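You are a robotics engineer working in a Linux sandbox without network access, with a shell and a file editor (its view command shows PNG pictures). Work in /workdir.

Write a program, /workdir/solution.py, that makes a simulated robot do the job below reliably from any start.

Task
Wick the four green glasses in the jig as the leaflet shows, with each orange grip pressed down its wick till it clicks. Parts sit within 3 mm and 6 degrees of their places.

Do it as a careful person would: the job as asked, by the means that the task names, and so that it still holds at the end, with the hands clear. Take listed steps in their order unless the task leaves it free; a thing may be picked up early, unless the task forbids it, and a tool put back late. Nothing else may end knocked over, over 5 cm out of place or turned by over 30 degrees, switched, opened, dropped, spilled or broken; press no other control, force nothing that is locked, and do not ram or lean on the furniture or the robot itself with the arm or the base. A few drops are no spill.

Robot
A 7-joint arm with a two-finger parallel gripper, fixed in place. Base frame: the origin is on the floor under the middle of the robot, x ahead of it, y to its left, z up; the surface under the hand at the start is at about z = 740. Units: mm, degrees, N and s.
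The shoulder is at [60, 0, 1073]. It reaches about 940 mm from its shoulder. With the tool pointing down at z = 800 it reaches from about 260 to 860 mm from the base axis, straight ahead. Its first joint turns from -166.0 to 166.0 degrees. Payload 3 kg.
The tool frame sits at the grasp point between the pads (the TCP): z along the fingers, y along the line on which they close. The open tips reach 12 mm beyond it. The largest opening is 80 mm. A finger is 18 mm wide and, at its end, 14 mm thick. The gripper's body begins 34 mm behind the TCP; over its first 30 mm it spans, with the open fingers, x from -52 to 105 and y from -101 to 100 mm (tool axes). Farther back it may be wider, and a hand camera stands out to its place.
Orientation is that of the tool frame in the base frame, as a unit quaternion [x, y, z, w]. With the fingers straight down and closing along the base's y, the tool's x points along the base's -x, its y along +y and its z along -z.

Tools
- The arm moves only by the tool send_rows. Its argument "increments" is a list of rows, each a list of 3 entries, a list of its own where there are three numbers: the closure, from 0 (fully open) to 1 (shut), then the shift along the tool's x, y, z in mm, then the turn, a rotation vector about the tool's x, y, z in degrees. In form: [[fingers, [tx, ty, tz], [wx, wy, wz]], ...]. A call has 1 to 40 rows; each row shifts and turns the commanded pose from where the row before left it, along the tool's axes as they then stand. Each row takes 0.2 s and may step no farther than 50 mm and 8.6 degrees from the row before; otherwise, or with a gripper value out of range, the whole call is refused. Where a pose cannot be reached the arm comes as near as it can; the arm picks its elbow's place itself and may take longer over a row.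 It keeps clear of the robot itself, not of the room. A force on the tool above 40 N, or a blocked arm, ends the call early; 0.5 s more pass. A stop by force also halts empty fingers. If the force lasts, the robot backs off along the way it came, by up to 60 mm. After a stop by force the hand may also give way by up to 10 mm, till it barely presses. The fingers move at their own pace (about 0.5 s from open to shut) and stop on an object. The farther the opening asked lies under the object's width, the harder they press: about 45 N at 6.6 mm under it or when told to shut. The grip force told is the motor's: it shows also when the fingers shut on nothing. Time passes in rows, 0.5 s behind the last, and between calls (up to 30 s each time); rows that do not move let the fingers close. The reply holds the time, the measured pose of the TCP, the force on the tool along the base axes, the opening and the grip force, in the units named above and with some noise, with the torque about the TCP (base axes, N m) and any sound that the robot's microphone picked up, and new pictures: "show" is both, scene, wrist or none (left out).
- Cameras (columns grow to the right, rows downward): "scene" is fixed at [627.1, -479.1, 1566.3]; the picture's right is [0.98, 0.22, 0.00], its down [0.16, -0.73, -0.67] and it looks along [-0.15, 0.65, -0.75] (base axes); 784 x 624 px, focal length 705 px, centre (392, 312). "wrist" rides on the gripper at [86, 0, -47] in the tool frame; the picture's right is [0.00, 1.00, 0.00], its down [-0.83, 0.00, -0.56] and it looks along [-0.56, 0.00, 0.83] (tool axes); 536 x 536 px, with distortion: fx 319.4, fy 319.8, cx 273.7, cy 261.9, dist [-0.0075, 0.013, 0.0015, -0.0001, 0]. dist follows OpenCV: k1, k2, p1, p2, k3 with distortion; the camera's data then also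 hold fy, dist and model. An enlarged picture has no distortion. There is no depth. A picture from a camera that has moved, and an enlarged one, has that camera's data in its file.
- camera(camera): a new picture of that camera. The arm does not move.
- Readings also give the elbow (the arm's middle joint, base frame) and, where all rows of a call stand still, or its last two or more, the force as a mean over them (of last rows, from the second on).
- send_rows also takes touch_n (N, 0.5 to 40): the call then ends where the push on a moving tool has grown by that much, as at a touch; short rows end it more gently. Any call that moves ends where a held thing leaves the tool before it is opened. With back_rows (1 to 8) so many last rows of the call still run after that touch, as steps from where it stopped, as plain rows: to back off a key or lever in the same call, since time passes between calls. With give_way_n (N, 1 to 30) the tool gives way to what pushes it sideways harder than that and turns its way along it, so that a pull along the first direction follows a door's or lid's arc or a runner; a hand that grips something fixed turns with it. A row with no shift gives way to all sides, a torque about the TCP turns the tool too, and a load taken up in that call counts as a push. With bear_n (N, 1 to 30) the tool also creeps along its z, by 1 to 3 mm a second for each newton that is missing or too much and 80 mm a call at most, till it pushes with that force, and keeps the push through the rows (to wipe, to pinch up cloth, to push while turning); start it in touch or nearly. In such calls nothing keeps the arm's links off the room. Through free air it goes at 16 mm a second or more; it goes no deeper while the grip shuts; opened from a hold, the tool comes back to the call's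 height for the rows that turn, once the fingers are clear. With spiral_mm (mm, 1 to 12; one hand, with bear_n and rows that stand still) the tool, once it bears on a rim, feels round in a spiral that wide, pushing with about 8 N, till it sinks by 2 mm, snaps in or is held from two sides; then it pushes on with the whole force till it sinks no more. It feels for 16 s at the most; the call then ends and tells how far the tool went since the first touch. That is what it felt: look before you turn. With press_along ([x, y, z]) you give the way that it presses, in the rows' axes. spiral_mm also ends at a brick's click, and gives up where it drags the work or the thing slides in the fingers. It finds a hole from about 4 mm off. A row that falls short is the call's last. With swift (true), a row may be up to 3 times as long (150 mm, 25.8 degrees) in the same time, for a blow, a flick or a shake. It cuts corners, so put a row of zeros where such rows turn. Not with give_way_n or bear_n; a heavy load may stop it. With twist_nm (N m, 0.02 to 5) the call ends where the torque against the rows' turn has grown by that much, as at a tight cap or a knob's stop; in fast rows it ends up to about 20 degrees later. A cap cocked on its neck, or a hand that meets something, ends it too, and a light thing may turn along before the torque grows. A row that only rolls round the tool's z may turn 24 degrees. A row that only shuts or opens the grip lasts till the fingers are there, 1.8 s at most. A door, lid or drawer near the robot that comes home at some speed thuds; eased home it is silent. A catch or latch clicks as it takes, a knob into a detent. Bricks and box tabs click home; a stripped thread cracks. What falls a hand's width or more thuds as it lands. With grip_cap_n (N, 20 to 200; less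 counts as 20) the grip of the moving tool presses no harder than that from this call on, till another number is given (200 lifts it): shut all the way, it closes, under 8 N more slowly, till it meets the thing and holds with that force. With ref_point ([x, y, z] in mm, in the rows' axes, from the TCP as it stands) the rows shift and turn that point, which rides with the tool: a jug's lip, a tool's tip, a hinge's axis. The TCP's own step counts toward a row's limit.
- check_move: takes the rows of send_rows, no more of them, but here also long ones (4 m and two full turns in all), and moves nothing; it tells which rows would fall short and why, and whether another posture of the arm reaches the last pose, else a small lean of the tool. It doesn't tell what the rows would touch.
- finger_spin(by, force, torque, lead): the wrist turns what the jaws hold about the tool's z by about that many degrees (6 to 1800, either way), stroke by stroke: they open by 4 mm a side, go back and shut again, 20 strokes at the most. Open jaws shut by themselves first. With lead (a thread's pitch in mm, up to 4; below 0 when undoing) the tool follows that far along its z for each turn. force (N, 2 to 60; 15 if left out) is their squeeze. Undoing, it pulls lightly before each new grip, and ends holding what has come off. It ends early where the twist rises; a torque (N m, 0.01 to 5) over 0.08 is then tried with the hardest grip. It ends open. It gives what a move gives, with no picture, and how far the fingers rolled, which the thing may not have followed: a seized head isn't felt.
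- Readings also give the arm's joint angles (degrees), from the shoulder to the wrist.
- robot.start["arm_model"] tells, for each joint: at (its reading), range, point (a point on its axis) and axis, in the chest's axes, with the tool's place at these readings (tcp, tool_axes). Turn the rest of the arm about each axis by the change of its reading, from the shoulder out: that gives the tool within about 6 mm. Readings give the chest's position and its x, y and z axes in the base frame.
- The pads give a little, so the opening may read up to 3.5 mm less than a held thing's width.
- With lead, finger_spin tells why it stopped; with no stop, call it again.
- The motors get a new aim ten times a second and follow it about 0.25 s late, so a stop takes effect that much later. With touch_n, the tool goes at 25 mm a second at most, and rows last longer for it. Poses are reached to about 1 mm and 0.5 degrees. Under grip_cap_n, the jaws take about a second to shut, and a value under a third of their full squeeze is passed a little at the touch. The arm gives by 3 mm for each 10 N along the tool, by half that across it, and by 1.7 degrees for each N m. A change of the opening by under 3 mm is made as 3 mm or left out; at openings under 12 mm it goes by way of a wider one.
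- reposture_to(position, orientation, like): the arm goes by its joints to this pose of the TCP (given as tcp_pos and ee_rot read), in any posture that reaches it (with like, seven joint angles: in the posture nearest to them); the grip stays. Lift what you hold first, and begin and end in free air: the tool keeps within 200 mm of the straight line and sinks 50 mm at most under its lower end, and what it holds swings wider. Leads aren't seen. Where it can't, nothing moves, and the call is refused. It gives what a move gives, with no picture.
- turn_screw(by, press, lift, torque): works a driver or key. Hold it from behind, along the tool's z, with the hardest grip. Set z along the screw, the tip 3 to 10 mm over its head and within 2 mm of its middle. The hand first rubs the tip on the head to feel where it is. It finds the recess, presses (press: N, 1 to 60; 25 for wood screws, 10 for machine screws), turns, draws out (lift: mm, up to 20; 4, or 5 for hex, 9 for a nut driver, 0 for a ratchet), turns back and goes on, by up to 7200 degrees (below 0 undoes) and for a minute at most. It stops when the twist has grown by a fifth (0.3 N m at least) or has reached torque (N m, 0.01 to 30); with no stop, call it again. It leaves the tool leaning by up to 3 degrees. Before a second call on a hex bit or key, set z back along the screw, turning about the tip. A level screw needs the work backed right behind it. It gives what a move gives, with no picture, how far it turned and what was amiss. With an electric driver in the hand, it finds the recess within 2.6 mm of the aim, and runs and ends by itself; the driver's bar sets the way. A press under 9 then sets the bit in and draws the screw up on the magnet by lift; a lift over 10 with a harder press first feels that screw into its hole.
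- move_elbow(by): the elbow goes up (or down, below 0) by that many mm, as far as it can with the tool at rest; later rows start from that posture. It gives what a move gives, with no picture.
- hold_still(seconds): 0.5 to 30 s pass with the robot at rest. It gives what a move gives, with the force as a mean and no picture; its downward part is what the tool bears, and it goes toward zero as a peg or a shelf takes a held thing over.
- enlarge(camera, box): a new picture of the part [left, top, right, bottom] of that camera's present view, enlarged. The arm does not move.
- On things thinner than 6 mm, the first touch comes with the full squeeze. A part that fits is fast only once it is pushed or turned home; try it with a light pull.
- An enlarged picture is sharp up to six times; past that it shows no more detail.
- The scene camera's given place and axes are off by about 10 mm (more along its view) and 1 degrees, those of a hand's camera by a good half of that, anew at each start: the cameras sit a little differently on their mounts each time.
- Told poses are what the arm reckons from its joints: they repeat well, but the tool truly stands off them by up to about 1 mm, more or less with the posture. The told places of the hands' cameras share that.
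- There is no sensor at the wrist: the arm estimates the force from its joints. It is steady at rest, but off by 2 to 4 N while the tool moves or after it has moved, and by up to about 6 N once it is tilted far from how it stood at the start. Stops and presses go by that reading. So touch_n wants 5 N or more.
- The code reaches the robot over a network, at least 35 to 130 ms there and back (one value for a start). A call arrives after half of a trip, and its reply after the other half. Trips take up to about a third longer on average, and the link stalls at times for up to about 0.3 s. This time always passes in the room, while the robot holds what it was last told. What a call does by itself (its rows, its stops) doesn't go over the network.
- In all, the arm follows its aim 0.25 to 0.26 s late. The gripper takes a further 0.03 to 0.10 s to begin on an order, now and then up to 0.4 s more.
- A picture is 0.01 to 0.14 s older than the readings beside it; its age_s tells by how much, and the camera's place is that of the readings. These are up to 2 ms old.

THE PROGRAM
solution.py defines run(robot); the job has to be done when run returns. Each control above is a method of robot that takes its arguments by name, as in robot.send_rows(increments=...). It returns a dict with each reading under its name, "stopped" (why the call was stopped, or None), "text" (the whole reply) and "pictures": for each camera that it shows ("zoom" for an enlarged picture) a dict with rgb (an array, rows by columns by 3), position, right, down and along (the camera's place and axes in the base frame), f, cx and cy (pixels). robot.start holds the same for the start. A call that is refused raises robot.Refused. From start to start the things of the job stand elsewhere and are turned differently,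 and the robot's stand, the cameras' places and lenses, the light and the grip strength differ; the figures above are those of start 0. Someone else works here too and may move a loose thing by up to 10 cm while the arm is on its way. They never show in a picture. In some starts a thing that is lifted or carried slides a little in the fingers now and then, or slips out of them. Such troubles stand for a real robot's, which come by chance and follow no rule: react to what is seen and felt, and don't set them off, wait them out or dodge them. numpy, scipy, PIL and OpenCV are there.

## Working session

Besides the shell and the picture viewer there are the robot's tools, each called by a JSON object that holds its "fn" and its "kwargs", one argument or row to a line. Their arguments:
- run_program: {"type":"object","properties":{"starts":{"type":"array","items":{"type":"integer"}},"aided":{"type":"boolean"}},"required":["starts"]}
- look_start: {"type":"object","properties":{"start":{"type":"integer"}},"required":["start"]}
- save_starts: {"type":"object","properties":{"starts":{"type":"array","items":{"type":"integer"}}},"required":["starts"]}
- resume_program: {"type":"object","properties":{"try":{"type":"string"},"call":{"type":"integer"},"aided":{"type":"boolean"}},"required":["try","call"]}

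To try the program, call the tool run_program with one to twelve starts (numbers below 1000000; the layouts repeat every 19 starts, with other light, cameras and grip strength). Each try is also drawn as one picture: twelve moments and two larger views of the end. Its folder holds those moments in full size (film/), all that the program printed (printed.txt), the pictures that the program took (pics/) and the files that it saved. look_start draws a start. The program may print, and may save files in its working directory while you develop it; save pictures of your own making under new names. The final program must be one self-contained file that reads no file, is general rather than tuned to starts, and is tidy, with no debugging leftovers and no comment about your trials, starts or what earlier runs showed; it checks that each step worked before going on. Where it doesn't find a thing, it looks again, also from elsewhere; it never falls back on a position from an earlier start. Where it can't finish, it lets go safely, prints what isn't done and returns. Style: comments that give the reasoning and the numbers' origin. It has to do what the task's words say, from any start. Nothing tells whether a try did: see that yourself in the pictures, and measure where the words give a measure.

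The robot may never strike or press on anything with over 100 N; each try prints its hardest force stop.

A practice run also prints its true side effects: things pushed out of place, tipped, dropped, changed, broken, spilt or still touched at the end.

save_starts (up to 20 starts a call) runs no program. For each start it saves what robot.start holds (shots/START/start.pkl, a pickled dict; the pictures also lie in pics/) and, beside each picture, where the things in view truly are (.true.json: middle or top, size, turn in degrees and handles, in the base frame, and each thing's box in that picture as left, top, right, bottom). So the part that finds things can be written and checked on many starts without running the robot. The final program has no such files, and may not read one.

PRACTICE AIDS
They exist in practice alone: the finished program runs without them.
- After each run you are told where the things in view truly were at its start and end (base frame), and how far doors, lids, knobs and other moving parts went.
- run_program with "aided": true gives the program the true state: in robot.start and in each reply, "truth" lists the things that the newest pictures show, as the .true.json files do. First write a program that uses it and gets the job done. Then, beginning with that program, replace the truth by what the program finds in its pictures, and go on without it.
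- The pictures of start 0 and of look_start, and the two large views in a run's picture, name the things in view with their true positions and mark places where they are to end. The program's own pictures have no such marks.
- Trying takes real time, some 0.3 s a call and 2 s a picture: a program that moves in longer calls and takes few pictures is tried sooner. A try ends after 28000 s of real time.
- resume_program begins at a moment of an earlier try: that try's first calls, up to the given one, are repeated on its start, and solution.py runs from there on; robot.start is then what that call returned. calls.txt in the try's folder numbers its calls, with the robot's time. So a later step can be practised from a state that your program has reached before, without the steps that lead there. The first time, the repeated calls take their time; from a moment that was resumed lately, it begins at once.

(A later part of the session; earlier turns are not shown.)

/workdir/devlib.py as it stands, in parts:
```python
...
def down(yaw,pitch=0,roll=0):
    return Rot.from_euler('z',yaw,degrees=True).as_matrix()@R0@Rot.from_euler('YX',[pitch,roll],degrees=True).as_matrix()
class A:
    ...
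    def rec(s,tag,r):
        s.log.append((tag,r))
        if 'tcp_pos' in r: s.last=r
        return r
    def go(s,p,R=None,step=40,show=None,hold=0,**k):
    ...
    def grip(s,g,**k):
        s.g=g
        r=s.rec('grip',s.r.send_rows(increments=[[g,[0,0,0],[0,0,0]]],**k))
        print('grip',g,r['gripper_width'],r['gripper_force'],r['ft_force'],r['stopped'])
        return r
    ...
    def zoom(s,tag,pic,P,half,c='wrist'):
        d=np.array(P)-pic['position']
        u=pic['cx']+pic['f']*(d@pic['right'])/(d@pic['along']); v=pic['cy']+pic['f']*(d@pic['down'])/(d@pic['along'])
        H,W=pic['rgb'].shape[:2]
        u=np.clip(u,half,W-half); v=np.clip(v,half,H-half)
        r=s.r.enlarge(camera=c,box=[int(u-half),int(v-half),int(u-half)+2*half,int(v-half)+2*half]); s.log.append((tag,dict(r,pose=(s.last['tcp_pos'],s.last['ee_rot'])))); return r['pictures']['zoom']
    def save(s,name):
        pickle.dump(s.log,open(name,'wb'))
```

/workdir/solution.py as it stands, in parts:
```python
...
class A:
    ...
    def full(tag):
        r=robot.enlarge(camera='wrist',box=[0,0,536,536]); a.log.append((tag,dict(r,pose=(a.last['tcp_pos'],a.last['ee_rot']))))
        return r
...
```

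View /tmp/m.png

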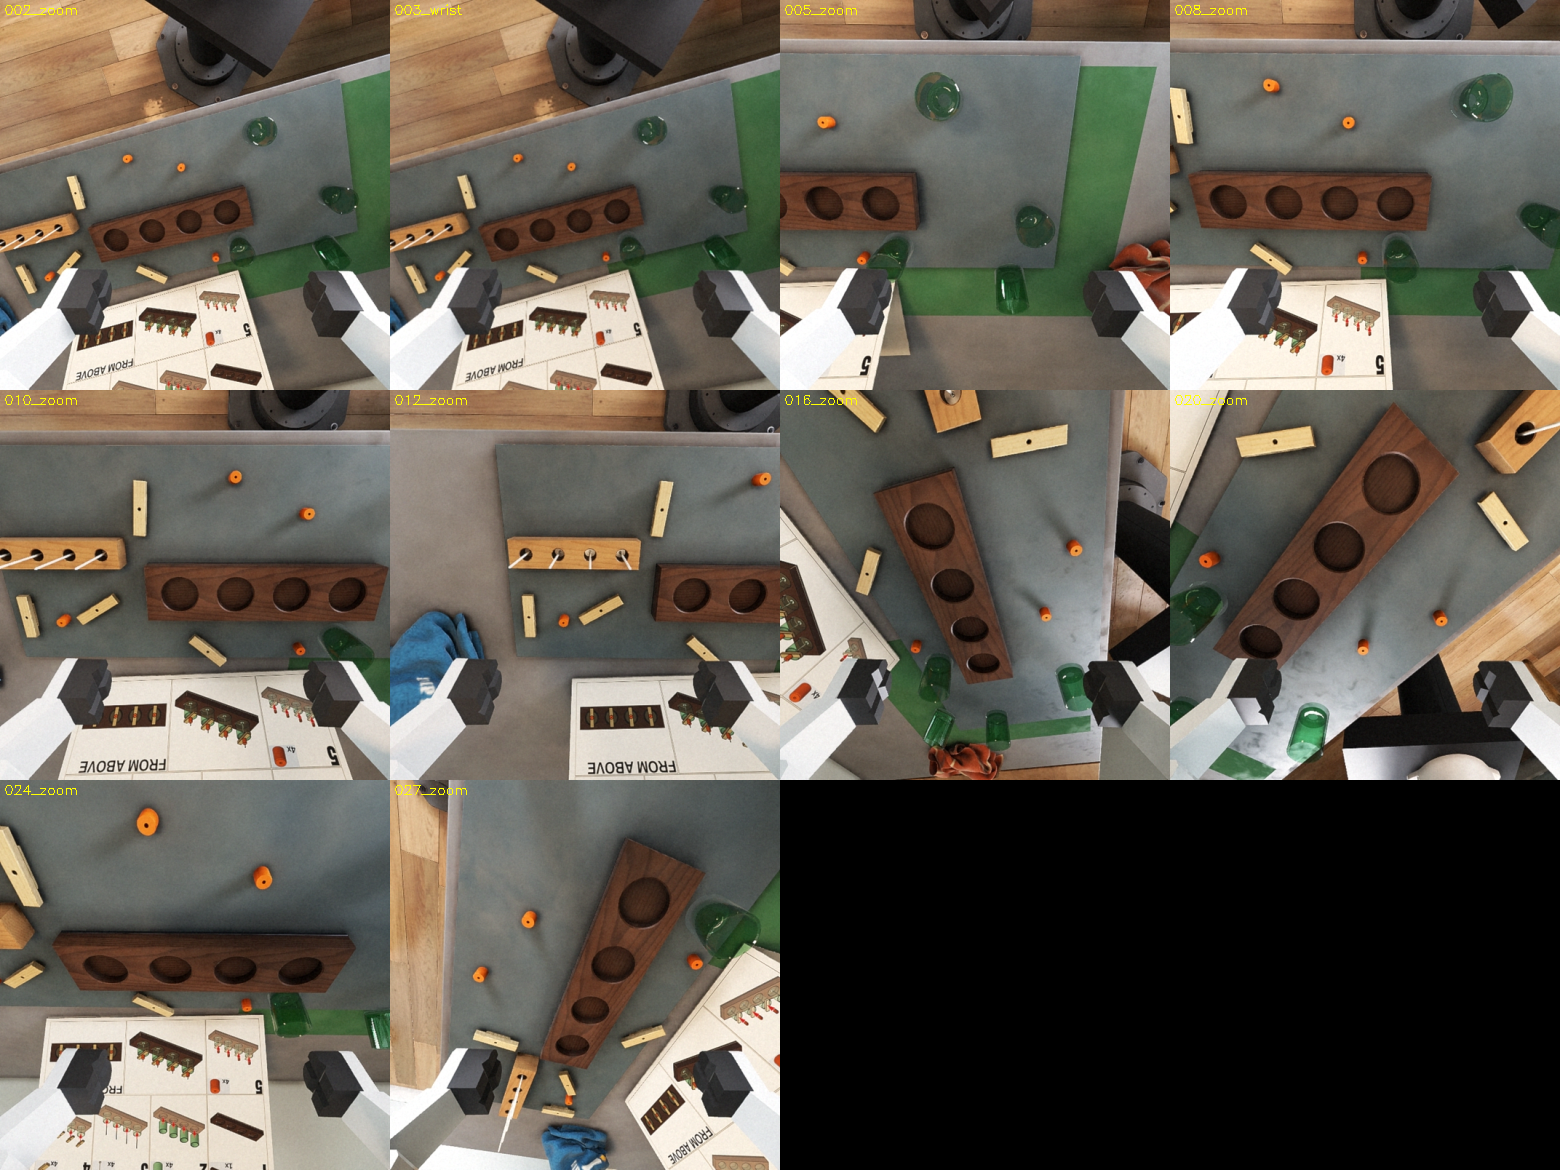

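```bash
cd /workdir; mkdir -p src; cat > src/10_geom.py <<'EOF'
# ---------------------------------------------------------------- poses (4 x 4, mm and degrees)

UP = np.array([0., 0., 1.])


def unit(v):
    return np.asarray(v, float) / np.linalg.norm(v)


def turn(rotvec):
    return Rotation.from_rotvec(np.asarray(rotvec, float), degrees=True).as_matrix()


def turn_of(R):
    return Rotation.from_matrix(R).as_rotvec(degrees=True)


def pose(p=(0, 0, 0), R=None):
    T = np.eye(4)
    T[:3, 3] = p
    if R is not None:
        T[:3, :3] = R
    return T


def inv(T):
    return pose(-T[:3, :3].T @ T[:3, 3], T[:3, :3].T)


def apply(T, points):
    return np.asarray(points, float) @ T[:3, :3].T + T[:3, 3]


def shifted(T, by):
    return pose(T[:3, 3] + by, T[:3, :3])


def flat(p, yaw):
    """Pose of something that stands upright at p."""
    return pose(p, turn([0, 0, yaw]))


def heading(v):
    return float(np.degrees(np.arctan2(v[1], v[0])))


def level(yaw):
    """The horizontal unit vector with that heading."""
    return np.array([np.cos(np.radians(yaw)), np.sin(np.radians(yaw)), 0.])


def wrap(angle):
    return (angle + 180.) % 360. - 180.


def angle_between(a, b):
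    return float(np.degrees(np.arccos(np.clip(unit(a) @ unit(b), -1, 1))))


def swing(a, b):
    """The least turn that takes direction a to direction b."""
    axis = np.cross(a, b)
    if np.linalg.norm(axis) < 1e-9:
        axis = np.cross(a, [.6, .48, .64])
    return turn(unit(axis) * angle_between(a, b))


def hand(yaw, pitch=0., roll=0.):
    """Tool axes: fingers down, camera looking towards yaw. Pitch above 0 lifts the camera's side."""
    return turn([0, 0, yaw]) @ np.diag([-1., 1., -1.]) @ turn([0, pitch, 0]) @ turn([roll, 0, 0])


def hand_angles(R):
    """Yaw, pitch and roll as hand() takes them."""
    yaw, pitch, roll = Rotation.from_matrix(R @ np.diag([-1., 1., -1.])).as_euler('ZYX', degrees=True)
    return yaw, pitch, -roll


def ring(radius, z, n=48):
    a = np.linspace(0, 2 * np.pi, n, endpoint=False)
    return np.stack([radius * np.cos(a), radius * np.sin(a), np.full(n, float(z))], 1)


def corners(low, high):
    return np.array(list(itertools.product(*zip(low, high))), float)
EOF
cat > src/00_head.py <<'EOF'
"""Wick four candle glasses in their jig."""
import itertools

import cv2
import numpy as np
from scipy import ndimage, sparse
from scipy.optimize import least_squares
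from scipy.spatial.transform import Rotation
EOF
cat > src/20_view.py <<'EOF'
# ---------------------------------------------------------------- pictures

class View:
    """An enlarged (so undistorted) hand-camera picture and the place it was taken from."""

    def __init__(self, picture, fix):
        self.rgb = picture['rgb']
        self.f = float(picture['f'])
        # The told centre counts from the picture's corner; arrays count from the first pixel's middle.
        self.centre = np.array([picture['cx'], picture['cy']], float) - .5
        u, _, vt = np.linalg.svd(np.array([picture['right'], picture['down'], picture['along']]).T)
        self.told = pose(picture['position'], u @ vt)
        self.pose = self.told @ fix
        self.maps = {}

    @property
    def eye(self):
        return self.pose[:3, 3]

    def depth(self, points):
        return (np.asarray(points, float) - self.eye) @ self.pose[:3, 2]

    def pixels(self, points):
        c = (np.asarray(points, float) - self.eye) @ self.pose[:3, :3]
        return self.centre + self.f * c[..., :2] / np.maximum(c[..., 2:], 1.)

    def rays(self, pixels):
        d = (np.asarray(pixels, float) - self.centre) / self.f
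        return np.concatenate([d, np.ones_like(d[..., :1])], -1) @ self.pose[:3, :3].T

    def at_height(self, pixels, z):
        d = self.rays(pixels)
        return self.eye + d * (z - self.eye[2]) / np.minimum(d[..., 2:], -1e-3)

    def holds(self, pixels, border=0.):
        h, w = self.rgb.shape[:2]
        return ((pixels >= border) & (pixels <= np.array([w, h]) - 1 - border)).all(-1)
EOF
cat > dev/cal.py <<'EOF'
import sys,pickle,time
for f in ('00_head','10_geom','20_view'): exec(open(f'src/{f}.py').read())
def load(d):
    log=pickle.load(open(d+'/log.pkl','rb')); out=[]
    for t,x in log:
        if 'zoom' in x.get('pictures',{}):
            p=dict(x['pictures']['zoom']); p['rgb']=cv2.imdecode(p['rgb'],1); v=View(p,np.eye(4)); v.tag=t; v.truth=x.get('truth',[])
            v.tool=pose(x['pose'][0],Rotation.from_quat(x['pose'][1]).as_matrix()); out.append(v)
    return out
def tracks(views):
    sift=cv2.SIFT_create(1500,contrastThreshold=.015)
    F=[]
    for v in views:
        k,d=sift.detectAndCompute(cv2.cvtColor(v.rgb,cv2.COLOR_RGB2GRAY),None)
        F.append((np.array([x.pt for x in k])-.25,d))
    out=[]
    for i,j in itertools.combinations(range(len(views)),2):
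        m=cv2.BFMatcher().knnMatch(F[i][1],F[j][1],k=2)
        m=np.array([(a.queryIdx,a.trainIdx) for a,b in m if a.distance<.7*b.distance]).reshape(-1,2)
        out.append((i,j,F[i][0][m[:,0]],F[j][0][m[:,1]]))
    return out
def cross(a,b,pa,pb):
    da,db=a.rays(pa),b.rays(pb); n=np.cross(da,db); nn=(n*n).sum(1)+1e-12; t=b.eye-a.eye
    sa=(np.cross(t,db)*n).sum(1)/nn; sb=(np.cross(t,da)*n).sum(1)/nn
    gap=n@t/np.sqrt(nn)
    return (a.eye+da*sa[:,None]+b.eye+db*sb[:,None])/2, gap/np.hypot(sa/a.f,sb/b.f), np.minimum(sa,sb)
def calib(views,M,nf=0):
    def res(x,M):
        fix=pose(x[:3],turn(x[3:6]))
        for k,v in enumerate(views):
            e=x[6+6*k:12+6*k]
            v.pose=v.told@fix@pose(e[:3],turn(e[3:]))
        return np.concatenate([cross(views[i],views[j],a,b)[1] for i,j,a,b in M])
    x=np.zeros(6+6*len(views))
    sig=np.r_[[6]*3,[.8]*3,([.3]*3+[.04]*3)*len(views)]
    for lim,sc in ((15,2.),(2,.3),(1.,.25)):
        res(x,M); K=[]
        for i,j,a,b in M:
            P,e,d=cross(views[i],views[j],a,b); ok=(abs(e)<lim)&(d>120)&(d<2000)
            if ok.sum()>=4: K.append((i,j,a[ok],b[ok]))
        def fun(x):
            e=res(x,K)/sc
            return np.r_[np.sign(e)*np.sqrt(np.log1p(e*e)),x/sig]
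        s=least_squares(fun,x,x_scale=sig,max_nfev=15); x=s.x
    e=res(x,K)
    return x,e,K,np.sqrt(np.diag(np.linalg.inv(s.jac.T@s.jac)))[:6]
if __name__=='__main__':
    np.set_printoptions(precision=2,suppress=True,linewidth=150)
    for d in sys.argv[1:]:
        V=load(d); t=time.time(); M=tracks(V); x,e,K,sd=calib(V,M)
        print(d,x[:6],sd,len(e),np.median(abs(e)),time.time()-t)
        if len(sys.argv)==2:
            print([(i,j,len(a)) for i,j,a,b in K]); print(x[6:].reshape(-1,6))
            for v in V:
                m=inv(v.tool)@v.told; print(m[:3,3],turn_of(m[:3,:3]))
EOF
python3 dev/cal.py runs/005_start19
```

```text
runs/005_start19 [-3.63  2.93  3.42  0.66 -0.07 -0.49] [0.28 0.53 0.72 0.06 0.04 0.05] 634 0.16185669042635148 10.344385623931885
[(0, 1, 15), (0, 2, 63), (0, 3, 57), (0, 4, 13), (0, 5, 11), (0, 7, 33), (0, 8, 21), (1, 2, 32), (1, 3, 20), (1, 4, 8), (1, 7, 4), (1, 8, 13), (2, 3, 57), (2, 4, 9), (2, 5, 14), (2, 7, 23), (2, 8, 15), (3, 4, 77), (3, 5, 16), (3, 7, 37), (3, 8, 29), (4, 5, 10), (4, 7, 12), (4, 8, 12), (5, 6, 11), (5, 7, 4), (5, 8, 7), (7, 8, 11)]
[[ 0.05 -0.05 -0.    0.03  0.01 -0.02]
 [-0.13 -0.06  0.23 -0.01 -0.   -0.  ]
 [-0.03 -0.04 -0.1  -0.01  0.01 -0.01]
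 [ 0.08 -0.04 -0.18 -0.02  0.    0.01]
 [-0.15  0.14 -0.12 -0.   -0.02  0.04]
 [-0.01  0.05  0.02 -0.   -0.01 -0.01]
 [-0.    0.16 -0.04 -0.02  0.   -0.01]
 [ 0.01 -0.15  0.09  0.02 -0.    0.01]
 [ 0.17 -0.    0.11  0.01  0.   -0.01]]
[ 84.68  -0.01 -47.51] [-26.8  -26.85  87.07]
[ 85.21  -0.21 -47.08] [-26.9  -26.89  87.11]
[ 84.99   0.33 -47.27] [-26.72 -26.89  87.06]
[ 84.93  -0.05 -46.94] [-26.78 -26.9   87.01]
[ 85.08  -0.05 -47.25] [-26.78 -26.92  86.99]
[ 85.43  -0.64 -47.03] [-26.79 -26.85  87.01]
[ 86.37  -0.35 -46.87] [-26.82 -26.66  87.03]
[ 85.5   -0.07 -47.07] [-26.87 -26.83  87.01]
[ 85.71   0.39 -46.99] [-26.86 -26.79  87.08]
```

```bash
cd /workdir; sed -e "/print('go'/d" devlib.py > solution.py
cat >> solution.py <<'EOF'
def run(robot):
    a=A(robot)
    r=robot.start
    sc=r['pictures']['scene']
    look=sc['position']+sc['along']*(740-sc['position'][2])/sc['along'][2]
    az=np.degrees(np.arctan2(look[1],look[0]-60))
    d=np.array([np.cos(np.radians(az)),np.sin(np.radians(az)),0])
    def full(tag):
        r=robot.enlarge(camera='wrist',box=[0,0,536,536]); a.log.append((tag,dict(r,pose=(a.last['tcp_pos'],a.last['ee_rot']))))
        return r
    p=look-d*40; p[2]=1170
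    a.go(p,down(az,20),hold=3); rr=full('over')
    j=[t for t in r['truth']+rr['truth'] if 'jig' in t['name']][0]
    c=np.array(j['centre']); y=(j['yaw']+90)%180-90
    U=np.array([np.cos(np.radians(y)),np.sin(np.radians(y)),0]); V=np.array([-U[1],U[0],0])
    def at(u,v,z):
        p=c+U*u+V*v; p[2]=z; return p
    for u in (-280,-95,95,280):
        a.go(at(u,-30,1030),down(y+90,18),hold=3); full('sv')
    for u,v,z,yaw,pitch in ((100,40,990,60,0),(90,20,930,30,-10),(0,40,960,0,10),(-90,20,930,-30,-10),(-100,40,990,-60,0)):
        a.go(at(u,v,z),down(y+90+yaw,pitch),hold=3); full('cal')
    for t,x in a.log:
        for k in x.get('pictures',{}): x['pictures'][k]=dict(x['pictures'][k],rgb=cv2.imencode('.png',x['pictures'][k]['rgb'])[1])
    a.save('log.pkl')
EOF
```

```text
(no output)
```

{"fn": "run_program", "kwargs": {
  "starts": [20,21,22,23,24,25,26,27,28,29,30,32],
  "aided": true
}}

```text
start 20: the program ran to its end; ended at 23 s after 20 calls; force stops 0; side effects: none; picture: runs/006_start20/film.png
truly, at the start (base frame, mm): wicking jig middle [431.0, 301.0, 766.0], turned -45.0 degrees; candle glass middle [71.0, 443.0, 783.0], turned -71.0 degrees; candle glass middle [204.0, 513.0, 783.0], turned 85.0 degrees; candle glass middle [242.0, 611.0, 783.0], turned -91.0 degrees; candle glass middle [129.0, 363.0, 783.0], turned -22.0 degrees; waxed wick middle [551.0, 97.0, 805.0], turned -45.0 degrees; waxed wick middle [582.0, 66.0, 805.0], turned -45.0 degrees; waxed wick middle [613.0, 35.0, 805.0], turned -45.0 degrees; waxed wick middle [644.0, 4.0, 805.0], turned -45.0 degrees; centring bar middle [566.0, 316.0, 759.0], turned 112.0 degrees; centring bar middle [616.0, 128.0, 759.0], turned -171.0 degrees; centring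 bar middle [690.0, 106.0, 759.0], turned 45.0 degrees; centring bar middle [724.0, 72.0, 759.0], turned 45.0 degrees; wick grip middle [284.0, 275.0, 760.0], turned -91.0 degrees; wick grip middle [315.0, 242.0, 760.0], turned 92.0 degrees; wick grip middle [721.0, 211.0, 747.0], turned 133.0 degrees
truly, at the end (base frame, mm): wicking jig middle [431.0, 301.0, 766.0], turned -45.0 degrees; candle glass middle [71.0, 443.0, 783.0], turned -71.0 degrees; candle glass middle [204.0, 513.0, 783.0], turned 85.0 degrees; candle glass middle [242.0, 611.0, 783.0], turned -91.0 degrees; candle glass middle [129.0, 363.0, 783.0], turned -22.0 degrees; waxed wick middle [551.0, 97.0, 805.0], turned -45.0 degrees; waxed wick middle [582.0, 66.0, 805.0], turned -45.0 degrees; waxed wick middle [613.0, 35.0, 805.0], turned -45.0 degrees; waxed wick middle [644.0, 4.0, 805.0], turned -45.0 degrees; centring bar middle [566.0, 316.0, 759.0], turned 112.0 degrees; centring bar middle [616.0, 128.0, 759.0], turned -171.0 degrees; centring bar middle [690.0, 106.0, 759.0], turned 45.0 degrees; centring bar middle [724.0, 72.0, 759.0], turned 45.0 degrees; wick grip middle [284.0, 275.0, 760.0], turned -91.0 degrees; wick grip middle [315.0, 242.0, 760.0], turned 92.0 degrees; wick grip middle [721.0, 211.0, 747.0], turned 133.0 degrees

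start 21: the program ran to its end; ended at 24 s after 20 calls; force stops 0; side effects: none; picture: runs/006_start21/film.png
truly, at the start (base frame, mm): wicking jig middle [573.0, 372.0, 766.0], turned -45.0 degrees; candle glass middle [301.0, 601.0, 783.0], turned 115.0 degrees; candle glass middle [340.0, 367.0, 783.0], turned 139.0 degrees; candle glass middle [243.0, 467.0, 783.0], turned -100.0 degrees; candle glass middle [359.0, 508.0, 783.0], turned -77.0 degrees; waxed wick middle [692.0, 168.0, 805.0], turned -45.0 degrees; waxed wick middle [723.0, 136.0, 805.0], turned -45.0 degrees; waxed wick middle [754.0, 105.0, 805.0], turned -45.0 degrees; waxed wick middle [786.0, 74.0, 805.0], turned -45.0 degrees; centring bar middle [858.0, 267.0, 759.0], turned -11.0 degrees; centring bar middle [798.0, 211.0, 759.0], turned 45.0 degrees; centring bar middle [592.0, 217.0, 759.0], turned 131.0 degrees; centring bar middle [659.0, 103.0, 759.0], turned -36.0 degrees; wick grip middle [416.0, 330.0, 760.0], turned 103.0 degrees; wick grip middle [611.0, 88.0, 760.0], turned 143.0 degrees; wick grip middle [532.0, 173.0, 760.0], turned 21.0 degrees
truly, at the end (base frame, mm): wicking jig middle [573.0, 372.0, 766.0], turned -45.0 degrees; candle glass middle [301.0, 601.0, 783.0], turned 115.0 degrees; candle glass middle [340.0, 367.0, 783.0], turned 139.0 degrees; candle glass middle [243.0, 467.0, 783.0], turned -100.0 degrees; candle glass middle [359.0, 508.0, 783.0], turned -77.0 degrees; waxed wick middle [692.0, 168.0, 805.0], turned -45.0 degrees; waxed wick middle [723.0, 136.0, 805.0], turned -45.0 degrees; waxed wick middle [754.0, 105.0, 805.0], turned -45.0 degrees; waxed wick middle [786.0, 74.0, 805.0], turned -45.0 degrees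; centring bar middle [858.0, 267.0, 759.0], turned -11.0 degrees; centring bar middle [798.0, 211.0, 759.0], turned 45.0 degrees; centring bar middle [592.0, 217.0, 759.0], turned 131.0 degrees; centring bar middle [659.0, 103.0, 759.0], turned -36.0 degrees; wick grip middle [416.0, 330.0, 760.0], turned 103.0 degrees; wick grip middle [611.0, 88.0, 760.0], turned 143.0 degrees; wick grip middle [532.0, 173.0, 760.0], turned 21.0 degrees

start 22: the program ran to its end; ended at 24 s after 20 calls; force stops 0; side effects: none; picture: runs/006_start22/film.png
truly, at the start (base frame, mm): wicking jig middle [573.0, 231.0, 766.0], turned -45.0 degrees; candle glass middle [217.0, 359.0, 783.0], turned -173.0 degrees; candle glass middle [452.0, 520.0, 783.0], turned -174.0 degrees; candle glass middle [399.0, 368.0, 783.0], turned 38.0 degrees; candle glass middle [373.0, 279.0, 783.0], turned -31.0 degrees; waxed wick middle [692.0, 26.0, 805.0], turned -45.0 degrees; waxed wick middle [723.0, -5.0, 805.0], turned -45.0 degrees; waxed wick middle [754.0, -36.0, 805.0], turned -45.0 degrees; waxed wick middle [786.0, -67.0, 805.0], turned -45.0 degrees; centring bar middle [764.0, 103.0, 759.0], turned 45.0 degrees; centring bar middle [706.0, 235.0, 759.0], turned -11.0 degrees; centring bar middle [765.0, 185.0, 759.0], turned -121.0 degrees; centring bar middle [865.0, 17.0, 759.0], turned 3.0 degrees; wick grip middle [454.0, 229.0, 760.0], turned -45.0 degrees; wick grip middle [404.0, 157.0, 760.0], turned 108.0 degrees; wick grip middle [443.0, 172.0, 760.0], turned 162.0 degrees
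truly, at the end (base frame, mm): wicking jig middle [573.0, 231.0, 766.0], turned -45.0 degrees; candle glass middle [217.0, 359.0, 783.0], turned -173.0 degrees; candle glass middle [452.0, 520.0, 783.0], turned -174.0 degrees; candle glass middle [399.0, 368.0, 783.0], turned 38.0 degrees; candle glass middle [373.0, 279.0, 783.0], turned -31.0 degrees; waxed wick middle [692.0, 26.0, 805.0], turned -45.0 degrees; waxed wick middle [723.0, -5.0, 805.0], turned -45.0 degrees; waxed wick middle [754.0, -36.0, 805.0], turned -45.0 degrees; waxed wick middle [786.0, -67.0, 805.0], turned -45.0 degrees; centring bar middle [764.0, 103.0, 759.0], turned 45.0 degrees; centring bar middle [706.0, 235.0, 759.0], turned -11.0 degrees; centring bar middle [765.0, 185.0, 759.0], turned -121.0 degrees; centring bar middle [865.0, 17.0, 759.0], turned 3.0 degrees; wick grip middle [454.0, 229.0, 760.0], turned -45.0 degrees; wick grip middle [404.0, 157.0, 760.0], turned 108.0 degrees; wick grip middle [443.0, 172.0, 760.0], turned 162.0 degrees

start 23: the program ran to its end; ended at 24 s after 20 calls; force stops 0; side effects: none; picture: runs/006_start23/film.png
truly, at the start (base frame, mm): wicking jig middle [467.0, 337.0, 766.0], turned -45.0 degrees; candle glass middle [231.0, 501.0, 783.0], turned -144.0 degrees; candle glass middle [346.0, 538.0, 783.0], turned 99.0 degrees; candle glass middle [438.0, 508.0, 783.0], turned -116.0 degrees; candle glass middle [112.0, 470.0, 783.0], turned -170.0 degrees; waxed wick middle [586.0, 132.0, 805.0], turned -45.0 degrees; waxed wick middle [617.0, 101.0, 805.0], turned -45.0 degrees; waxed wick middle [648.0, 70.0, 805.0], turned -45.0 degrees; waxed wick middle [680.0, 39.0, 805.0], turned -45.0 degrees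; centring bar middle [436.0, 211.0, 759.0], turned -4.0 degrees; centring bar middle [798.0, 173.0, 759.0], turned 119.0 degrees; centring bar middle [725.0, 141.0, 759.0], turned 45.0 degrees; centring bar middle [551.0, 95.0, 759.0], turned -55.0 degrees; wick grip middle [348.0, 335.0, 760.0], turned -45.0 degrees; wick grip middle [402.0, 151.0, 760.0], turned 48.0 degrees; wick grip middle [506.0, 409.0, 760.0], turned 136.0 degrees
truly, at the end (base frame, mm): wicking jig middle [467.0, 337.0, 766.0], turned -45.0 degrees; candle glass middle [231.0, 501.0, 783.0], turned -144.0 degrees; candle glass middle [346.0, 538.0, 783.0], turned 99.0 degrees; candle glass middle [438.0, 508.0, 783.0], turned -116.0 degrees; candle glass middle [112.0, 470.0, 783.0], turned -170.0 degrees; waxed wick middle [586.0, 132.0, 805.0], turned -45.0 degrees; waxed wick middle [617.0, 101.0, 805.0], turned -45.0 degrees; waxed wick middle [648.0, 70.0, 805.0], turned -45.0 degrees; waxed wick middle [680.0, 39.0, 805.0], turned -45.0 degrees; centring bar middle [436.0, 211.0, 759.0], turned -4.0 degrees; centring bar middle [798.0, 173.0, 759.0], turned 119.0 degrees; centring bar middle [725.0, 141.0, 759.0], turned 45.0 degrees; centring bar middle [551.0, 95.0, 759.0], turned -55.0 degrees; wick grip middle [348.0, 335.0, 760.0], turned -45.0 degrees; wick grip middle [402.0, 151.0, 760.0], turned 48.0 degrees; wick grip middle [506.0, 409.0, 760.0], turned 136.0 degrees

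start 24: the program ran to its end; ended at 25 s after 20 calls; force stops 0; side effects: none; picture: runs/006_start24/film.png
truly, at the start (base frame, mm): wicking jig middle [573.0, 372.0, 766.0], turned -45.0 degrees; candle glass middle [471.0, 645.0, 783.0], turned 83.0 degrees; candle glass middle [367.0, 448.0, 783.0], turned -83.0 degrees; candle glass middle [231.0, 483.0, 783.0], turned -81.0 degrees; candle glass middle [370.0, 329.0, 783.0], turned 98.0 degrees; waxed wick middle [692.0, 168.0, 805.0], turned -45.0 degrees; waxed wick middle [723.0, 136.0, 805.0], turned -45.0 degrees; waxed wick middle [754.0, 105.0, 805.0], turned -45.0 degrees; waxed wick middle [786.0, 74.0, 805.0], turned -45.0 degrees; centring bar middle [793.0, 294.0, 759.0], turned 172.0 degrees; centring bar middle [728.0, 353.0, 759.0], turned 98.0 degrees; centring bar middle [747.0, 209.0, 759.0], turned -18.0 degrees; centring bar middle [865.0, 143.0, 759.0], turned 45.0 degrees; wick grip middle [454.0, 370.0, 760.0], turned -45.0 degrees; wick grip middle [532.0, 173.0, 760.0], turned 35.0 degrees; wick grip middle [506.0, 212.0, 760.0], turned -14.0 degrees
truly, at the end (base frame, mm): wicking jig middle [573.0, 372.0, 766.0], turned -45.0 degrees; candle glass middle [471.0, 645.0, 783.0], turned 83.0 degrees; candle glass middle [367.0, 448.0, 783.0], turned -83.0 degrees; candle glass middle [231.0, 483.0, 783.0], turned -81.0 degrees; candle glass middle [370.0, 329.0, 783.0], turned 98.0 degrees; waxed wick middle [692.0, 168.0, 805.0], turned -45.0 degrees; waxed wick middle [723.0, 136.0, 805.0], turned -45.0 degrees; waxed wick middle [754.0, 105.0, 805.0], turned -45.0 degrees; waxed wick middle [786.0, 74.0, 805.0], turned -45.0 degrees; centring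 bar middle [793.0, 294.0, 759.0], turned 172.0 degrees; centring bar middle [728.0, 353.0, 759.0], turned 98.0 degrees; centring bar middle [747.0, 209.0, 759.0], turned -18.0 degrees; centring bar middle [865.0, 143.0, 759.0], turned 45.0 degrees; wick grip middle [454.0, 370.0, 760.0], turned -45.0 degrees; wick grip middle [532.0, 173.0, 760.0], turned 35.0 degrees; wick grip middle [506.0, 212.0, 760.0], turned -14.0 degrees

start 25: the program ran to its end; ended at 26 s after 20 calls; force stops 0; side effects: none; picture: runs/006_start25/film.png
truly, at the start (base frame, mm): wicking jig middle [608.0, 337.0, 766.0], turned -45.0 degrees; candle glass middle [429.0, 494.0, 783.0], turned 97.0 degrees; candle glass middle [529.0, 623.0, 778.0], turned 58.0 degrees; candle glass middle [344.0, 393.0, 783.0], turned 31.0 degrees; candle glass middle [399.0, 600.0, 783.0], turned 74.0 degrees; waxed wick middle [728.0, 132.0, 805.0], turned -45.0 degrees; waxed wick middle [759.0, 101.0, 805.0], turned -45.0 degrees; waxed wick middle [790.0, 70.0, 805.0], turned -45.0 degrees; waxed wick middle [821.0, 39.0, 805.0], turned -45.0 degrees; centring bar middle [766.0, 344.0, 759.0], turned -66.0 degrees; centring bar middle [660.0, 144.0, 759.0], turned -123.0 degrees; centring bar middle [830.0, 163.0, 759.0], turned 50.0 degrees; centring bar middle [829.0, 238.0, 759.0], turned 80.0 degrees; wick grip middle [438.0, 298.0, 760.0], turned 70.0 degrees; wick grip middle [537.0, 185.0, 760.0], turned -138.0 degrees; wick grip middle [680.0, 373.0, 760.0], turned -121.0 degrees
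truly, at the end (base frame, mm): wicking jig middle [608.0, 337.0, 766.0], turned -45.0 degrees; candle glass middle [429.0, 494.0, 783.0], turned 97.0 degrees; candle glass middle [529.0, 623.0, 778.0], turned 58.0 degrees; candle glass middle [344.0, 393.0, 783.0], turned 31.0 degrees; candle glass middle [399.0, 600.0, 783.0], turned 74.0 degrees; waxed wick middle [728.0, 132.0, 805.0], turned -45.0 degrees; waxed wick middle [759.0, 101.0, 805.0], turned -45.0 degrees; waxed wick middle [790.0, 70.0, 805.0], turned -45.0 degrees; waxed wick middle [821.0, 39.0, 805.0], turned -45.0 degrees; centring bar middle [766.0, 344.0, 759.0], turned -66.0 degrees; centring bar middle [660.0, 144.0, 759.0], turned -123.0 degrees; centring bar middle [830.0, 163.0, 759.0], turned 50.0 degrees; centring bar middle [829.0, 238.0, 759.0], turned 80.0 degrees; wick grip middle [438.0, 298.0, 760.0], turned 70.0 degrees; wick grip middle [537.0, 185.0, 760.0], turned -138.0 degrees; wick grip middle [680.0, 373.0, 760.0], turned -121.0 degrees

start 26: the program ran to its end; ended at 25 s after 20 calls; force stops 0; side effects: none; picture: runs/006_start26/film.png
truly, at the start (base frame, mm): wicking jig middle [467.0, 407.0, 766.0], turned -45.0 degrees; candle glass middle [250.0, 411.0, 783.0], turned -60.0 degrees; candle glass middle [153.0, 585.0, 783.0], turned 12.0 degrees; candle glass middle [265.0, 614.0, 783.0], turned 20.0 degrees; candle glass middle [374.0, 630.0, 783.0], turned -138.0 degrees; waxed wick middle [586.0, 203.0, 805.0], turned -45.0 degrees; waxed wick middle [617.0, 172.0, 805.0], turned -45.0 degrees; waxed wick middle [648.0, 141.0, 805.0], turned -45.0 degrees; waxed wick middle [680.0, 110.0, 805.0], turned -45.0 degrees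; centring bar middle [689.0, 332.0, 759.0], turned 76.0 degrees; centring bar middle [791.0, 257.0, 759.0], turned -25.0 degrees; centring bar middle [621.0, 369.0, 759.0], turned -20.0 degrees; centring bar middle [725.0, 177.0, 759.0], turned 141.0 degrees; wick grip middle [313.0, 363.0, 760.0], turned -108.0 degrees; wick grip middle [435.0, 254.0, 760.0], turned -83.0 degrees; wick grip middle [508.0, 144.0, 760.0], turned 179.0 degrees
truly, at the end (base frame, mm): wicking jig middle [467.0, 407.0, 766.0], turned -45.0 degrees; candle glass middle [250.0, 411.0, 783.0], turned -60.0 degrees; candle glass middle [153.0, 585.0, 783.0], turned 12.0 degrees; candle glass middle [265.0, 614.0, 783.0], turned 20.0 degrees; candle glass middle [374.0, 630.0, 783.0], turned -138.0 degrees; waxed wick middle [586.0, 203.0, 805.0], turned -45.0 degrees; waxed wick middle [617.0, 172.0, 805.0], turned -45.0 degrees; waxed wick middle [648.0, 141.0, 805.0], turned -45.0 degrees; waxed wick middle [680.0, 110.0, 805.0], turned -45.0 degrees; centring bar middle [689.0, 332.0, 759.0], turned 76.0 degrees; centring bar middle [791.0, 257.0, 759.0], turned -25.0 degrees; centring bar middle [621.0, 369.0, 759.0], turned -20.0 degrees; centring bar middle [725.0, 177.0, 759.0], turned 141.0 degrees; wick grip middle [313.0, 363.0, 760.0], turned -108.0 degrees; wick grip middle [435.0, 254.0, 760.0], turned -83.0 degrees; wick grip middle [508.0, 144.0, 760.0], turned 179.0 degrees

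start 27: the program ran to its end; ended at 24 s after 20 calls; force stops 0; side effects: none; picture: runs/006_start27/film.png
truly, at the start (base frame, mm): wicking jig middle [573.0, 301.0, 766.0], turned -45.0 degrees; candle glass middle [362.0, 413.0, 783.0], turned 163.0 degrees; candle glass middle [265.0, 390.0, 783.0], turned -87.0 degrees; candle glass middle [375.0, 580.0, 783.0], turned -18.0 degrees; candle glass middle [274.0, 518.0, 783.0], turned 113.0 degrees; waxed wick middle [692.0, 97.0, 805.0], turned -45.0 degrees; waxed wick middle [723.0, 66.0, 805.0], turned -45.0 degrees; waxed wick middle [754.0, 35.0, 805.0], turned -45.0 degrees; waxed wick middle [786.0, 4.0, 805.0], turned -45.0 degrees; centring bar middle [760.0, 284.0, 759.0], turned 115.0 degrees; centring bar middle [598.0, 124.0, 759.0], turned -12.0 degrees; centring bar middle [739.0, 131.0, 759.0], turned -24.0 degrees; centring bar middle [907.0, 136.0, 759.0], turned 9.0 degrees; wick grip middle [393.0, 235.0, 760.0], turned 63.0 degrees; wick grip middle [465.0, 211.0, 760.0], turned 173.0 degrees; wick grip middle [639.0, 338.0, 760.0], turned 155.0 degrees
truly, at the end (base frame, mm): wicking jig middle [573.0, 301.0, 766.0], turned -45.0 degrees; candle glass middle [362.0, 413.0, 783.0], turned 163.0 degrees; candle glass middle [265.0, 390.0, 783.0], turned -87.0 degrees; candle glass middle [375.0, 580.0, 783.0], turned -18.0 degrees; candle glass middle [274.0, 518.0, 783.0], turned 113.0 degrees; waxed wick middle [692.0, 97.0, 805.0], turned -45.0 degrees; waxed wick middle [723.0, 66.0, 805.0], turned -45.0 degrees; waxed wick middle [754.0, 35.0, 805.0], turned -45.0 degrees; waxed wick middle [786.0, 4.0, 805.0], turned -45.0 degrees; centring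 bar middle [760.0, 284.0, 759.0], turned 115.0 degrees; centring bar middle [598.0, 124.0, 759.0], turned -12.0 degrees; centring bar middle [739.0, 131.0, 759.0], turned -24.0 degrees; centring bar middle [907.0, 136.0, 759.0], turned 9.0 degrees; wick grip middle [393.0, 235.0, 760.0], turned 63.0 degrees; wick grip middle [465.0, 211.0, 760.0], turned 173.0 degrees; wick grip middle [639.0, 338.0, 760.0], turned 155.0 degrees

start 28: the program ran to its end; ended at 24 s after 20 calls; force stops 0; side effects: none; picture: runs/006_start28/film.png
truly, at the start (base frame, mm): wicking jig middle [467.0, 407.0, 766.0], turned -45.0 degrees; candle glass middle [119.0, 560.0, 783.0], turned 135.0 degrees; candle glass middle [238.0, 678.0, 783.0], turned 35.0 degrees; candle glass middle [204.0, 420.0, 783.0], turned 161.0 degrees; candle glass middle [366.0, 605.0, 783.0], turned -137.0 degrees; waxed wick middle [586.0, 203.0, 805.0], turned -45.0 degrees; waxed wick middle [617.0, 172.0, 805.0], turned -45.0 degrees; waxed wick middle [648.0, 141.0, 805.0], turned -45.0 degrees; waxed wick middle [680.0, 110.0, 805.0], turned -45.0 degrees; centring bar middle [796.0, 243.0, 759.0], turned 81.0 degrees; centring bar middle [718.0, 173.0, 759.0], turned -36.0 degrees; centring bar middle [622.0, 367.0, 759.0], turned -45.0 degrees; centring bar middle [637.0, 214.0, 759.0], turned 137.0 degrees; wick grip middle [319.0, 377.0, 760.0], turned -78.0 degrees; wick grip middle [474.0, 142.0, 760.0], turned 122.0 degrees; wick grip middle [547.0, 430.0, 760.0], turned 66.0 degrees
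truly, at the end (base frame, mm): wicking jig middle [467.0, 407.0, 766.0], turned -45.0 degrees; candle glass middle [119.0, 560.0, 783.0], turned 135.0 degrees; candle glass middle [238.0, 678.0, 783.0], turned 35.0 degrees; candle glass middle [204.0, 420.0, 783.0], turned 161.0 degrees; candle glass middle [366.0, 605.0, 783.0], turned -137.0 degrees; waxed wick middle [586.0, 203.0, 805.0], turned -45.0 degrees; waxed wick middle [617.0, 172.0, 805.0], turned -45.0 degrees; waxed wick middle [648.0, 141.0, 805.0], turned -45.0 degrees; waxed wick middle [680.0, 110.0, 805.0], turned -45.0 degrees; centring bar middle [796.0, 243.0, 759.0], turned 81.0 degrees; centring bar middle [718.0, 173.0, 759.0], turned -36.0 degrees; centring bar middle [622.0, 367.0, 759.0], turned -45.0 degrees; centring bar middle [637.0, 214.0, 759.0], turned 137.0 degrees; wick grip middle [319.0, 377.0, 760.0], turned -78.0 degrees; wick grip middle [474.0, 142.0, 760.0], turned 122.0 degrees; wick grip middle [547.0, 430.0, 760.0], turned 66.0 degrees

start 29: the program ran to its end; ended at 27 s after 20 calls; force stops 0; side effects: none; picture: runs/006_start29/film.png
truly, at the start (base frame, mm): wicking jig middle [537.0, 266.0, 766.0], turned -45.0 degrees; candle glass middle [209.0, 433.0, 783.0], turned -135.0 degrees; candle glass middle [418.0, 548.0, 783.0], turned -14.0 degrees; candle glass middle [265.0, 482.0, 783.0], turned 146.0 degrees; candle glass middle [404.0, 269.0, 783.0], turned -142.0 degrees; waxed wick middle [657.0, 62.0, 805.0], turned -45.0 degrees; waxed wick middle [688.0, 30.0, 805.0], turned -45.0 degrees; waxed wick middle [719.0, -1.0, 805.0], turned -45.0 degrees; waxed wick middle [750.0, -32.0, 805.0], turned -45.0 degrees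; centring bar middle [826.0, 160.0, 759.0], turned -112.0 degrees; centring bar middle [707.0, -86.0, 759.0], turned 168.0 degrees; centring bar middle [796.0, 71.0, 759.0], turned 45.0 degrees; centring bar middle [830.0, 37.0, 759.0], turned 45.0 degrees; wick grip middle [313.0, 235.0, 760.0], turned -110.0 degrees; wick grip middle [624.0, 361.0, 760.0], turned -58.0 degrees; wick grip middle [435.0, 170.0, 760.0], turned 171.0 degrees
truly, at the end (base frame, mm): wicking jig middle [537.0, 266.0, 766.0], turned -45.0 degrees; candle glass middle [209.0, 433.0, 783.0], turned -135.0 degrees; candle glass middle [418.0, 548.0, 783.0], turned -14.0 degrees; candle glass middle [265.0, 482.0, 783.0], turned 146.0 degrees; candle glass middle [404.0, 269.0, 783.0], turned -142.0 degrees; waxed wick middle [657.0, 62.0, 805.0], turned -45.0 degrees; waxed wick middle [688.0, 30.0, 805.0], turned -45.0 degrees; waxed wick middle [719.0, -1.0, 805.0], turned -45.0 degrees; waxed wick middle [750.0, -32.0, 805.0], turned -45.0 degrees; centring bar middle [826.0, 160.0, 759.0], turned -112.0 degrees; centring bar middle [707.0, -86.0, 759.0], turned 168.0 degrees; centring bar middle [796.0, 71.0, 759.0], turned 45.0 degrees; centring bar middle [830.0, 37.0, 759.0], turned 45.0 degrees; wick grip middle [313.0, 235.0, 760.0], turned -110.0 degrees; wick grip middle [624.0, 361.0, 760.0], turned -58.0 degrees; wick grip middle [435.0, 170.0, 760.0], turned 171.0 degrees

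start 30: the program ran to its end; ended at 23 s after 20 calls; force stops 0; side effects: none; picture: runs/006_start30/film.png
truly, at the start (base frame, mm): wicking jig middle [573.0, 372.0, 766.0], turned -45.0 degrees; candle glass middle [236.0, 520.0, 783.0], turned -119.0 degrees; candle glass middle [322.0, 571.0, 783.0], turned 63.0 degrees; candle glass middle [385.0, 321.0, 783.0], turned -116.0 degrees; candle glass middle [556.0, 518.0, 783.0], turned -109.0 degrees; waxed wick middle [692.0, 168.0, 805.0], turned -45.0 degrees; waxed wick middle [723.0, 136.0, 805.0], turned -45.0 degrees; waxed wick middle [754.0, 105.0, 805.0], turned -45.0 degrees; waxed wick middle [786.0, 74.0, 805.0], turned -45.0 degrees; centring bar middle [677.0, 393.0, 759.0], turned -50.0 degrees; centring bar middle [733.0, 45.0, 759.0], turned 113.0 degrees; centring bar middle [792.0, 126.0, 759.0], turned -45.0 degrees; centring bar middle [861.0, 175.0, 759.0], turned 113.0 degrees; wick grip middle [454.0, 370.0, 760.0], turned -45.0 degrees; wick grip middle [544.0, 169.0, 760.0], turned 109.0 degrees; wick grip middle [611.0, 448.0, 760.0], turned -175.0 degrees
truly, at the end (base frame, mm): wicking jig middle [573.0, 372.0, 766.0], turned -45.0 degrees; candle glass middle [236.0, 520.0, 783.0], turned -119.0 degrees; candle glass middle [322.0, 571.0, 783.0], turned 63.0 degrees; candle glass middle [385.0, 321.0, 783.0], turned -116.0 degrees; candle glass middle [556.0, 518.0, 783.0], turned -109.0 degrees; waxed wick middle [692.0, 168.0, 805.0], turned -45.0 degrees; waxed wick middle [723.0, 136.0, 805.0], turned -45.0 degrees; waxed wick middle [754.0, 105.0, 805.0], turned -45.0 degrees; waxed wick middle [786.0, 74.0, 805.0], turned -45.0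 degrees; centring bar middle [677.0, 393.0, 759.0], turned -50.0 degrees; centring bar middle [733.0, 45.0, 759.0], turned 113.0 degrees; centring bar middle [792.0, 126.0, 759.0], turned -45.0 degrees; centring bar middle [861.0, 175.0, 759.0], turned 113.0 degrees; wick grip middle [454.0, 370.0, 760.0], turned -45.0 degrees; wick grip middle [544.0, 169.0, 760.0], turned 109.0 degrees; wick grip middle [611.0, 448.0, 760.0], turned -175.0 degrees

start 32: the program ran to its end; ended at 23 s after 20 calls; force stops 0; side effects: none; picture: runs/006_start32/film.png
truly, at the start (base frame, mm): wicking jig middle [502.0, 301.0, 766.0], turned -45.0 degrees; candle glass middle [228.0, 380.0, 783.0], turned 129.0 degrees; candle glass middle [301.0, 549.0, 783.0], turned 126.0 degrees; candle glass middle [154.0, 423.0, 783.0], turned 10.0 degrees; candle glass middle [397.0, 565.0, 783.0], turned 121.0 degrees; waxed wick middle [622.0, 97.0, 805.0], turned -45.0 degrees; waxed wick middle [653.0, 66.0, 805.0], turned -45.0 degrees; waxed wick middle [684.0, 35.0, 805.0], turned -45.0 degrees; waxed wick middle [715.0, 4.0, 805.0], turned -45.0 degrees; centring bar middle [639.0, 281.0, 759.0], turned 106.0 degrees; centring bar middle [733.0, 278.0, 748.0], turned -43.0 degrees; centring bar middle [706.0, 139.0, 759.0], turned -111.0 degrees; centring bar middle [661.0, -9.0, 759.0], turned -53.0 degrees; wick grip middle [511.0, 437.0, 760.0], turned 62.0 degrees; wick grip middle [421.0, 215.0, 760.0], turned -148.0 degrees; wick grip middle [605.0, -40.0, 760.0], turned 127.0 degrees
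truly, at the end (base frame, mm): wicking jig middle [502.0, 301.0, 766.0], turned -45.0 degrees; candle glass middle [228.0, 380.0, 783.0], turned 129.0 degrees; candle glass middle [301.0, 549.0, 783.0], turned 126.0 degrees; candle glass middle [154.0, 423.0, 783.0], turned 10.0 degrees; candle glass middle [397.0, 565.0, 783.0], turned 121.0 degrees; waxed wick middle [622.0, 97.0, 805.0], turned -45.0 degrees; waxed wick middle [653.0, 66.0, 805.0], turned -45.0 degrees; waxed wick middle [684.0, 35.0, 805.0], turned -45.0 degrees; waxed wick middle [715.0, 4.0, 805.0], turned -45.0 degrees; centring bar middle [639.0, 281.0, 759.0], turned 106.0 degrees; centring bar middle [733.0, 278.0, 748.0], turned -43.0 degrees; centring bar middle [706.0, 139.0, 759.0], turned -111.0 degrees; centring bar middle [661.0, -9.0, 759.0], turned -53.0 degrees; wick grip middle [511.0, 437.0, 760.0], turned 62.0 degrees; wick grip middle [421.0, 215.0, 760.0], turned -148.0 degrees; wick grip middle [605.0, -40.0, 760.0], turned 127.0 degrees
```

```bash
cd /workdir; python3 dev/cal.py runs/*start2? runs/*start3?
```

```text
runs/006_start20 [  1.31   6.81 -11.15  -0.53  -0.16  -0.2 ] [0.3  0.46 0.56 0.04 0.04 0.04] 1137 0.15833652750861446 12.682791709899902
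runs/006_start21 [-4.13 -1.17 -9.03 -0.4   0.54  0.54] [0.27 0.43 0.52 0.03 0.03 0.04] 1722 0.11696541167862252 14.12598991394043
runs/006_start22 [-4.8   3.93  1.7   0.35 -0.09  0.13] [0.27 0.43 0.53 0.03 0.03 0.04] 1355 0.1519420100896032 15.108257293701172
runs/006_start23 [-0.39 -0.12 -0.13  0.57 -0.17  0.17] [0.27 0.42 0.52 0.03 0.03 0.04] 1747 0.14153691631626455 11.187186479568481
runs/006_start24 [-1.02 -1.09 -0.77 -0.13  0.38 -0.44] [0.27 0.43 0.51 0.03 0.03 0.04] 1438 0.11675502812686833 11.517532348632812
runs/006_start25 [-3.42  5.45 -8.01  0.2  -0.   -0.09] [0.26 0.4  0.52 0.03 0.03 0.04] 1447 0.14938356345081336 12.223607778549194
runs/006_start26 [ 4.63  3.1   1.54  0.63  0.15 -0.46] [0.28 0.42 0.51 0.03 0.04 0.04] 1637 0.15427356341206303 10.313807249069214
runs/006_start27 [ -0.91  -0.85 -10.84  -0.04  -0.54  -0.16] [0.28 0.42 0.52 0.03 0.03 0.04] 1591 0.1245401788172246 13.147719383239746
runs/006_start28 [-3.38  1.39 -7.39 -0.48 -0.37  0.32] [0.27 0.43 0.52 0.03 0.03 0.04] 1399 0.15133310664363508 15.498095273971558
runs/006_start29 [-2.36  0.43  3.    0.24 -0.1   0.17] [0.25 0.39 0.52 0.03 0.03 0.04] 1305 0.16001061791784377 11.916643142700195
runs/006_start30 [ 0.42 -3.85  4.23 -0.03 -0.16 -0.5 ] [0.27 0.41 0.5  0.03 0.03 0.04] 2006 0.1485001916358228 12.029417753219604
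runs/006_start32 [-0.4  -5.36 -9.02 -0.35  0.34  0.39] [0.27 0.42 0.51 0.03 0.03 0.04] 2006 0.14560228737120712 11.747312784194946
```

```bash
cd /workdir; sed -e "/print('go'/d" devlib.py > solution.py
cat >> solution.py <<'EOF'
def run(robot):
    a=A(robot)
    sc=robot.start['pictures']['scene']
    P=sc['position']+sc['along']*640+sc['down']*70
    z=sc['down']
    for tag,x,g in (('side',-sc['right'],0),('front',-sc['along'],0),('back',sc['along'],.75)):
        R=np.stack([x,np.cross(z,x),z],1)
        try:
            a.rec('rp',robot.reposture_to(position=list(map(float,P)),orientation=list(map(float,Rot.from_matrix(R).as_quat()))))
        except robot.Refused as e:
            print(tag,e); continue
        a.grip(g); a.rec('h',robot.hold_still(seconds=1))
        a.zoom(tag,sc,P-z*120,190,'scene')
        a.zoom(tag,sc,P-z*30,125,'scene')
    a.save('log.pkl')
EOF
cat > dev/hand.py <<'EOF'
import sys,pickle,glob
for f in ('00_head','10_geom','20_view'): exec(open(f'src/{f}.py').read())
d=sorted(glob.glob('runs/*'))[-1]
ims=[]
for t,x in pickle.load(open(d+'/log.pkl','rb')):
    if 'zoom' in x.get('pictures',{}):
        v=View(x['pictures']['zoom'],np.eye(4)); T=pose(x['pose'][0],Rotation.from_quat(x['pose'][1]).as_matrix())
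        im=v.rgb[:,:,::-1].copy(); ax=0 if t=='side' else 1
        def P(a,z):
            p=np.zeros(3); p[ax]=a; p[2]=z; return tuple(int(q) for q in v.pixels(apply(T,p)))
        ov=im.copy()
        for a in range(-140,141,20):
            cv2.line(ov,P(a,20),P(a,-300),(0,0,255) if a==0 else (0,255,0),1); cv2.putText(im,str(a),P(a-5,30),0,.4,(0,255,255))
        for z in range(20,-301,-20):
            cv2.line(ov,P(-140,z),P(140,z),(0,0,255) if z==0 else (0,255,0),1); cv2.putText(im,str(z),P(-125,z),0,.4,(0,255,255))
        ims.append(cv2.addWeighted(im,.7,ov,.3,0))
while len(ims)<6: ims.append(0*ims[0])
cv2.imwrite('/tmp/m.png',np.vstack([np.hstack(ims[0:2]),np.hstack([ims[3],ims[5]])]))
EOF
```

```text
(no output)
```

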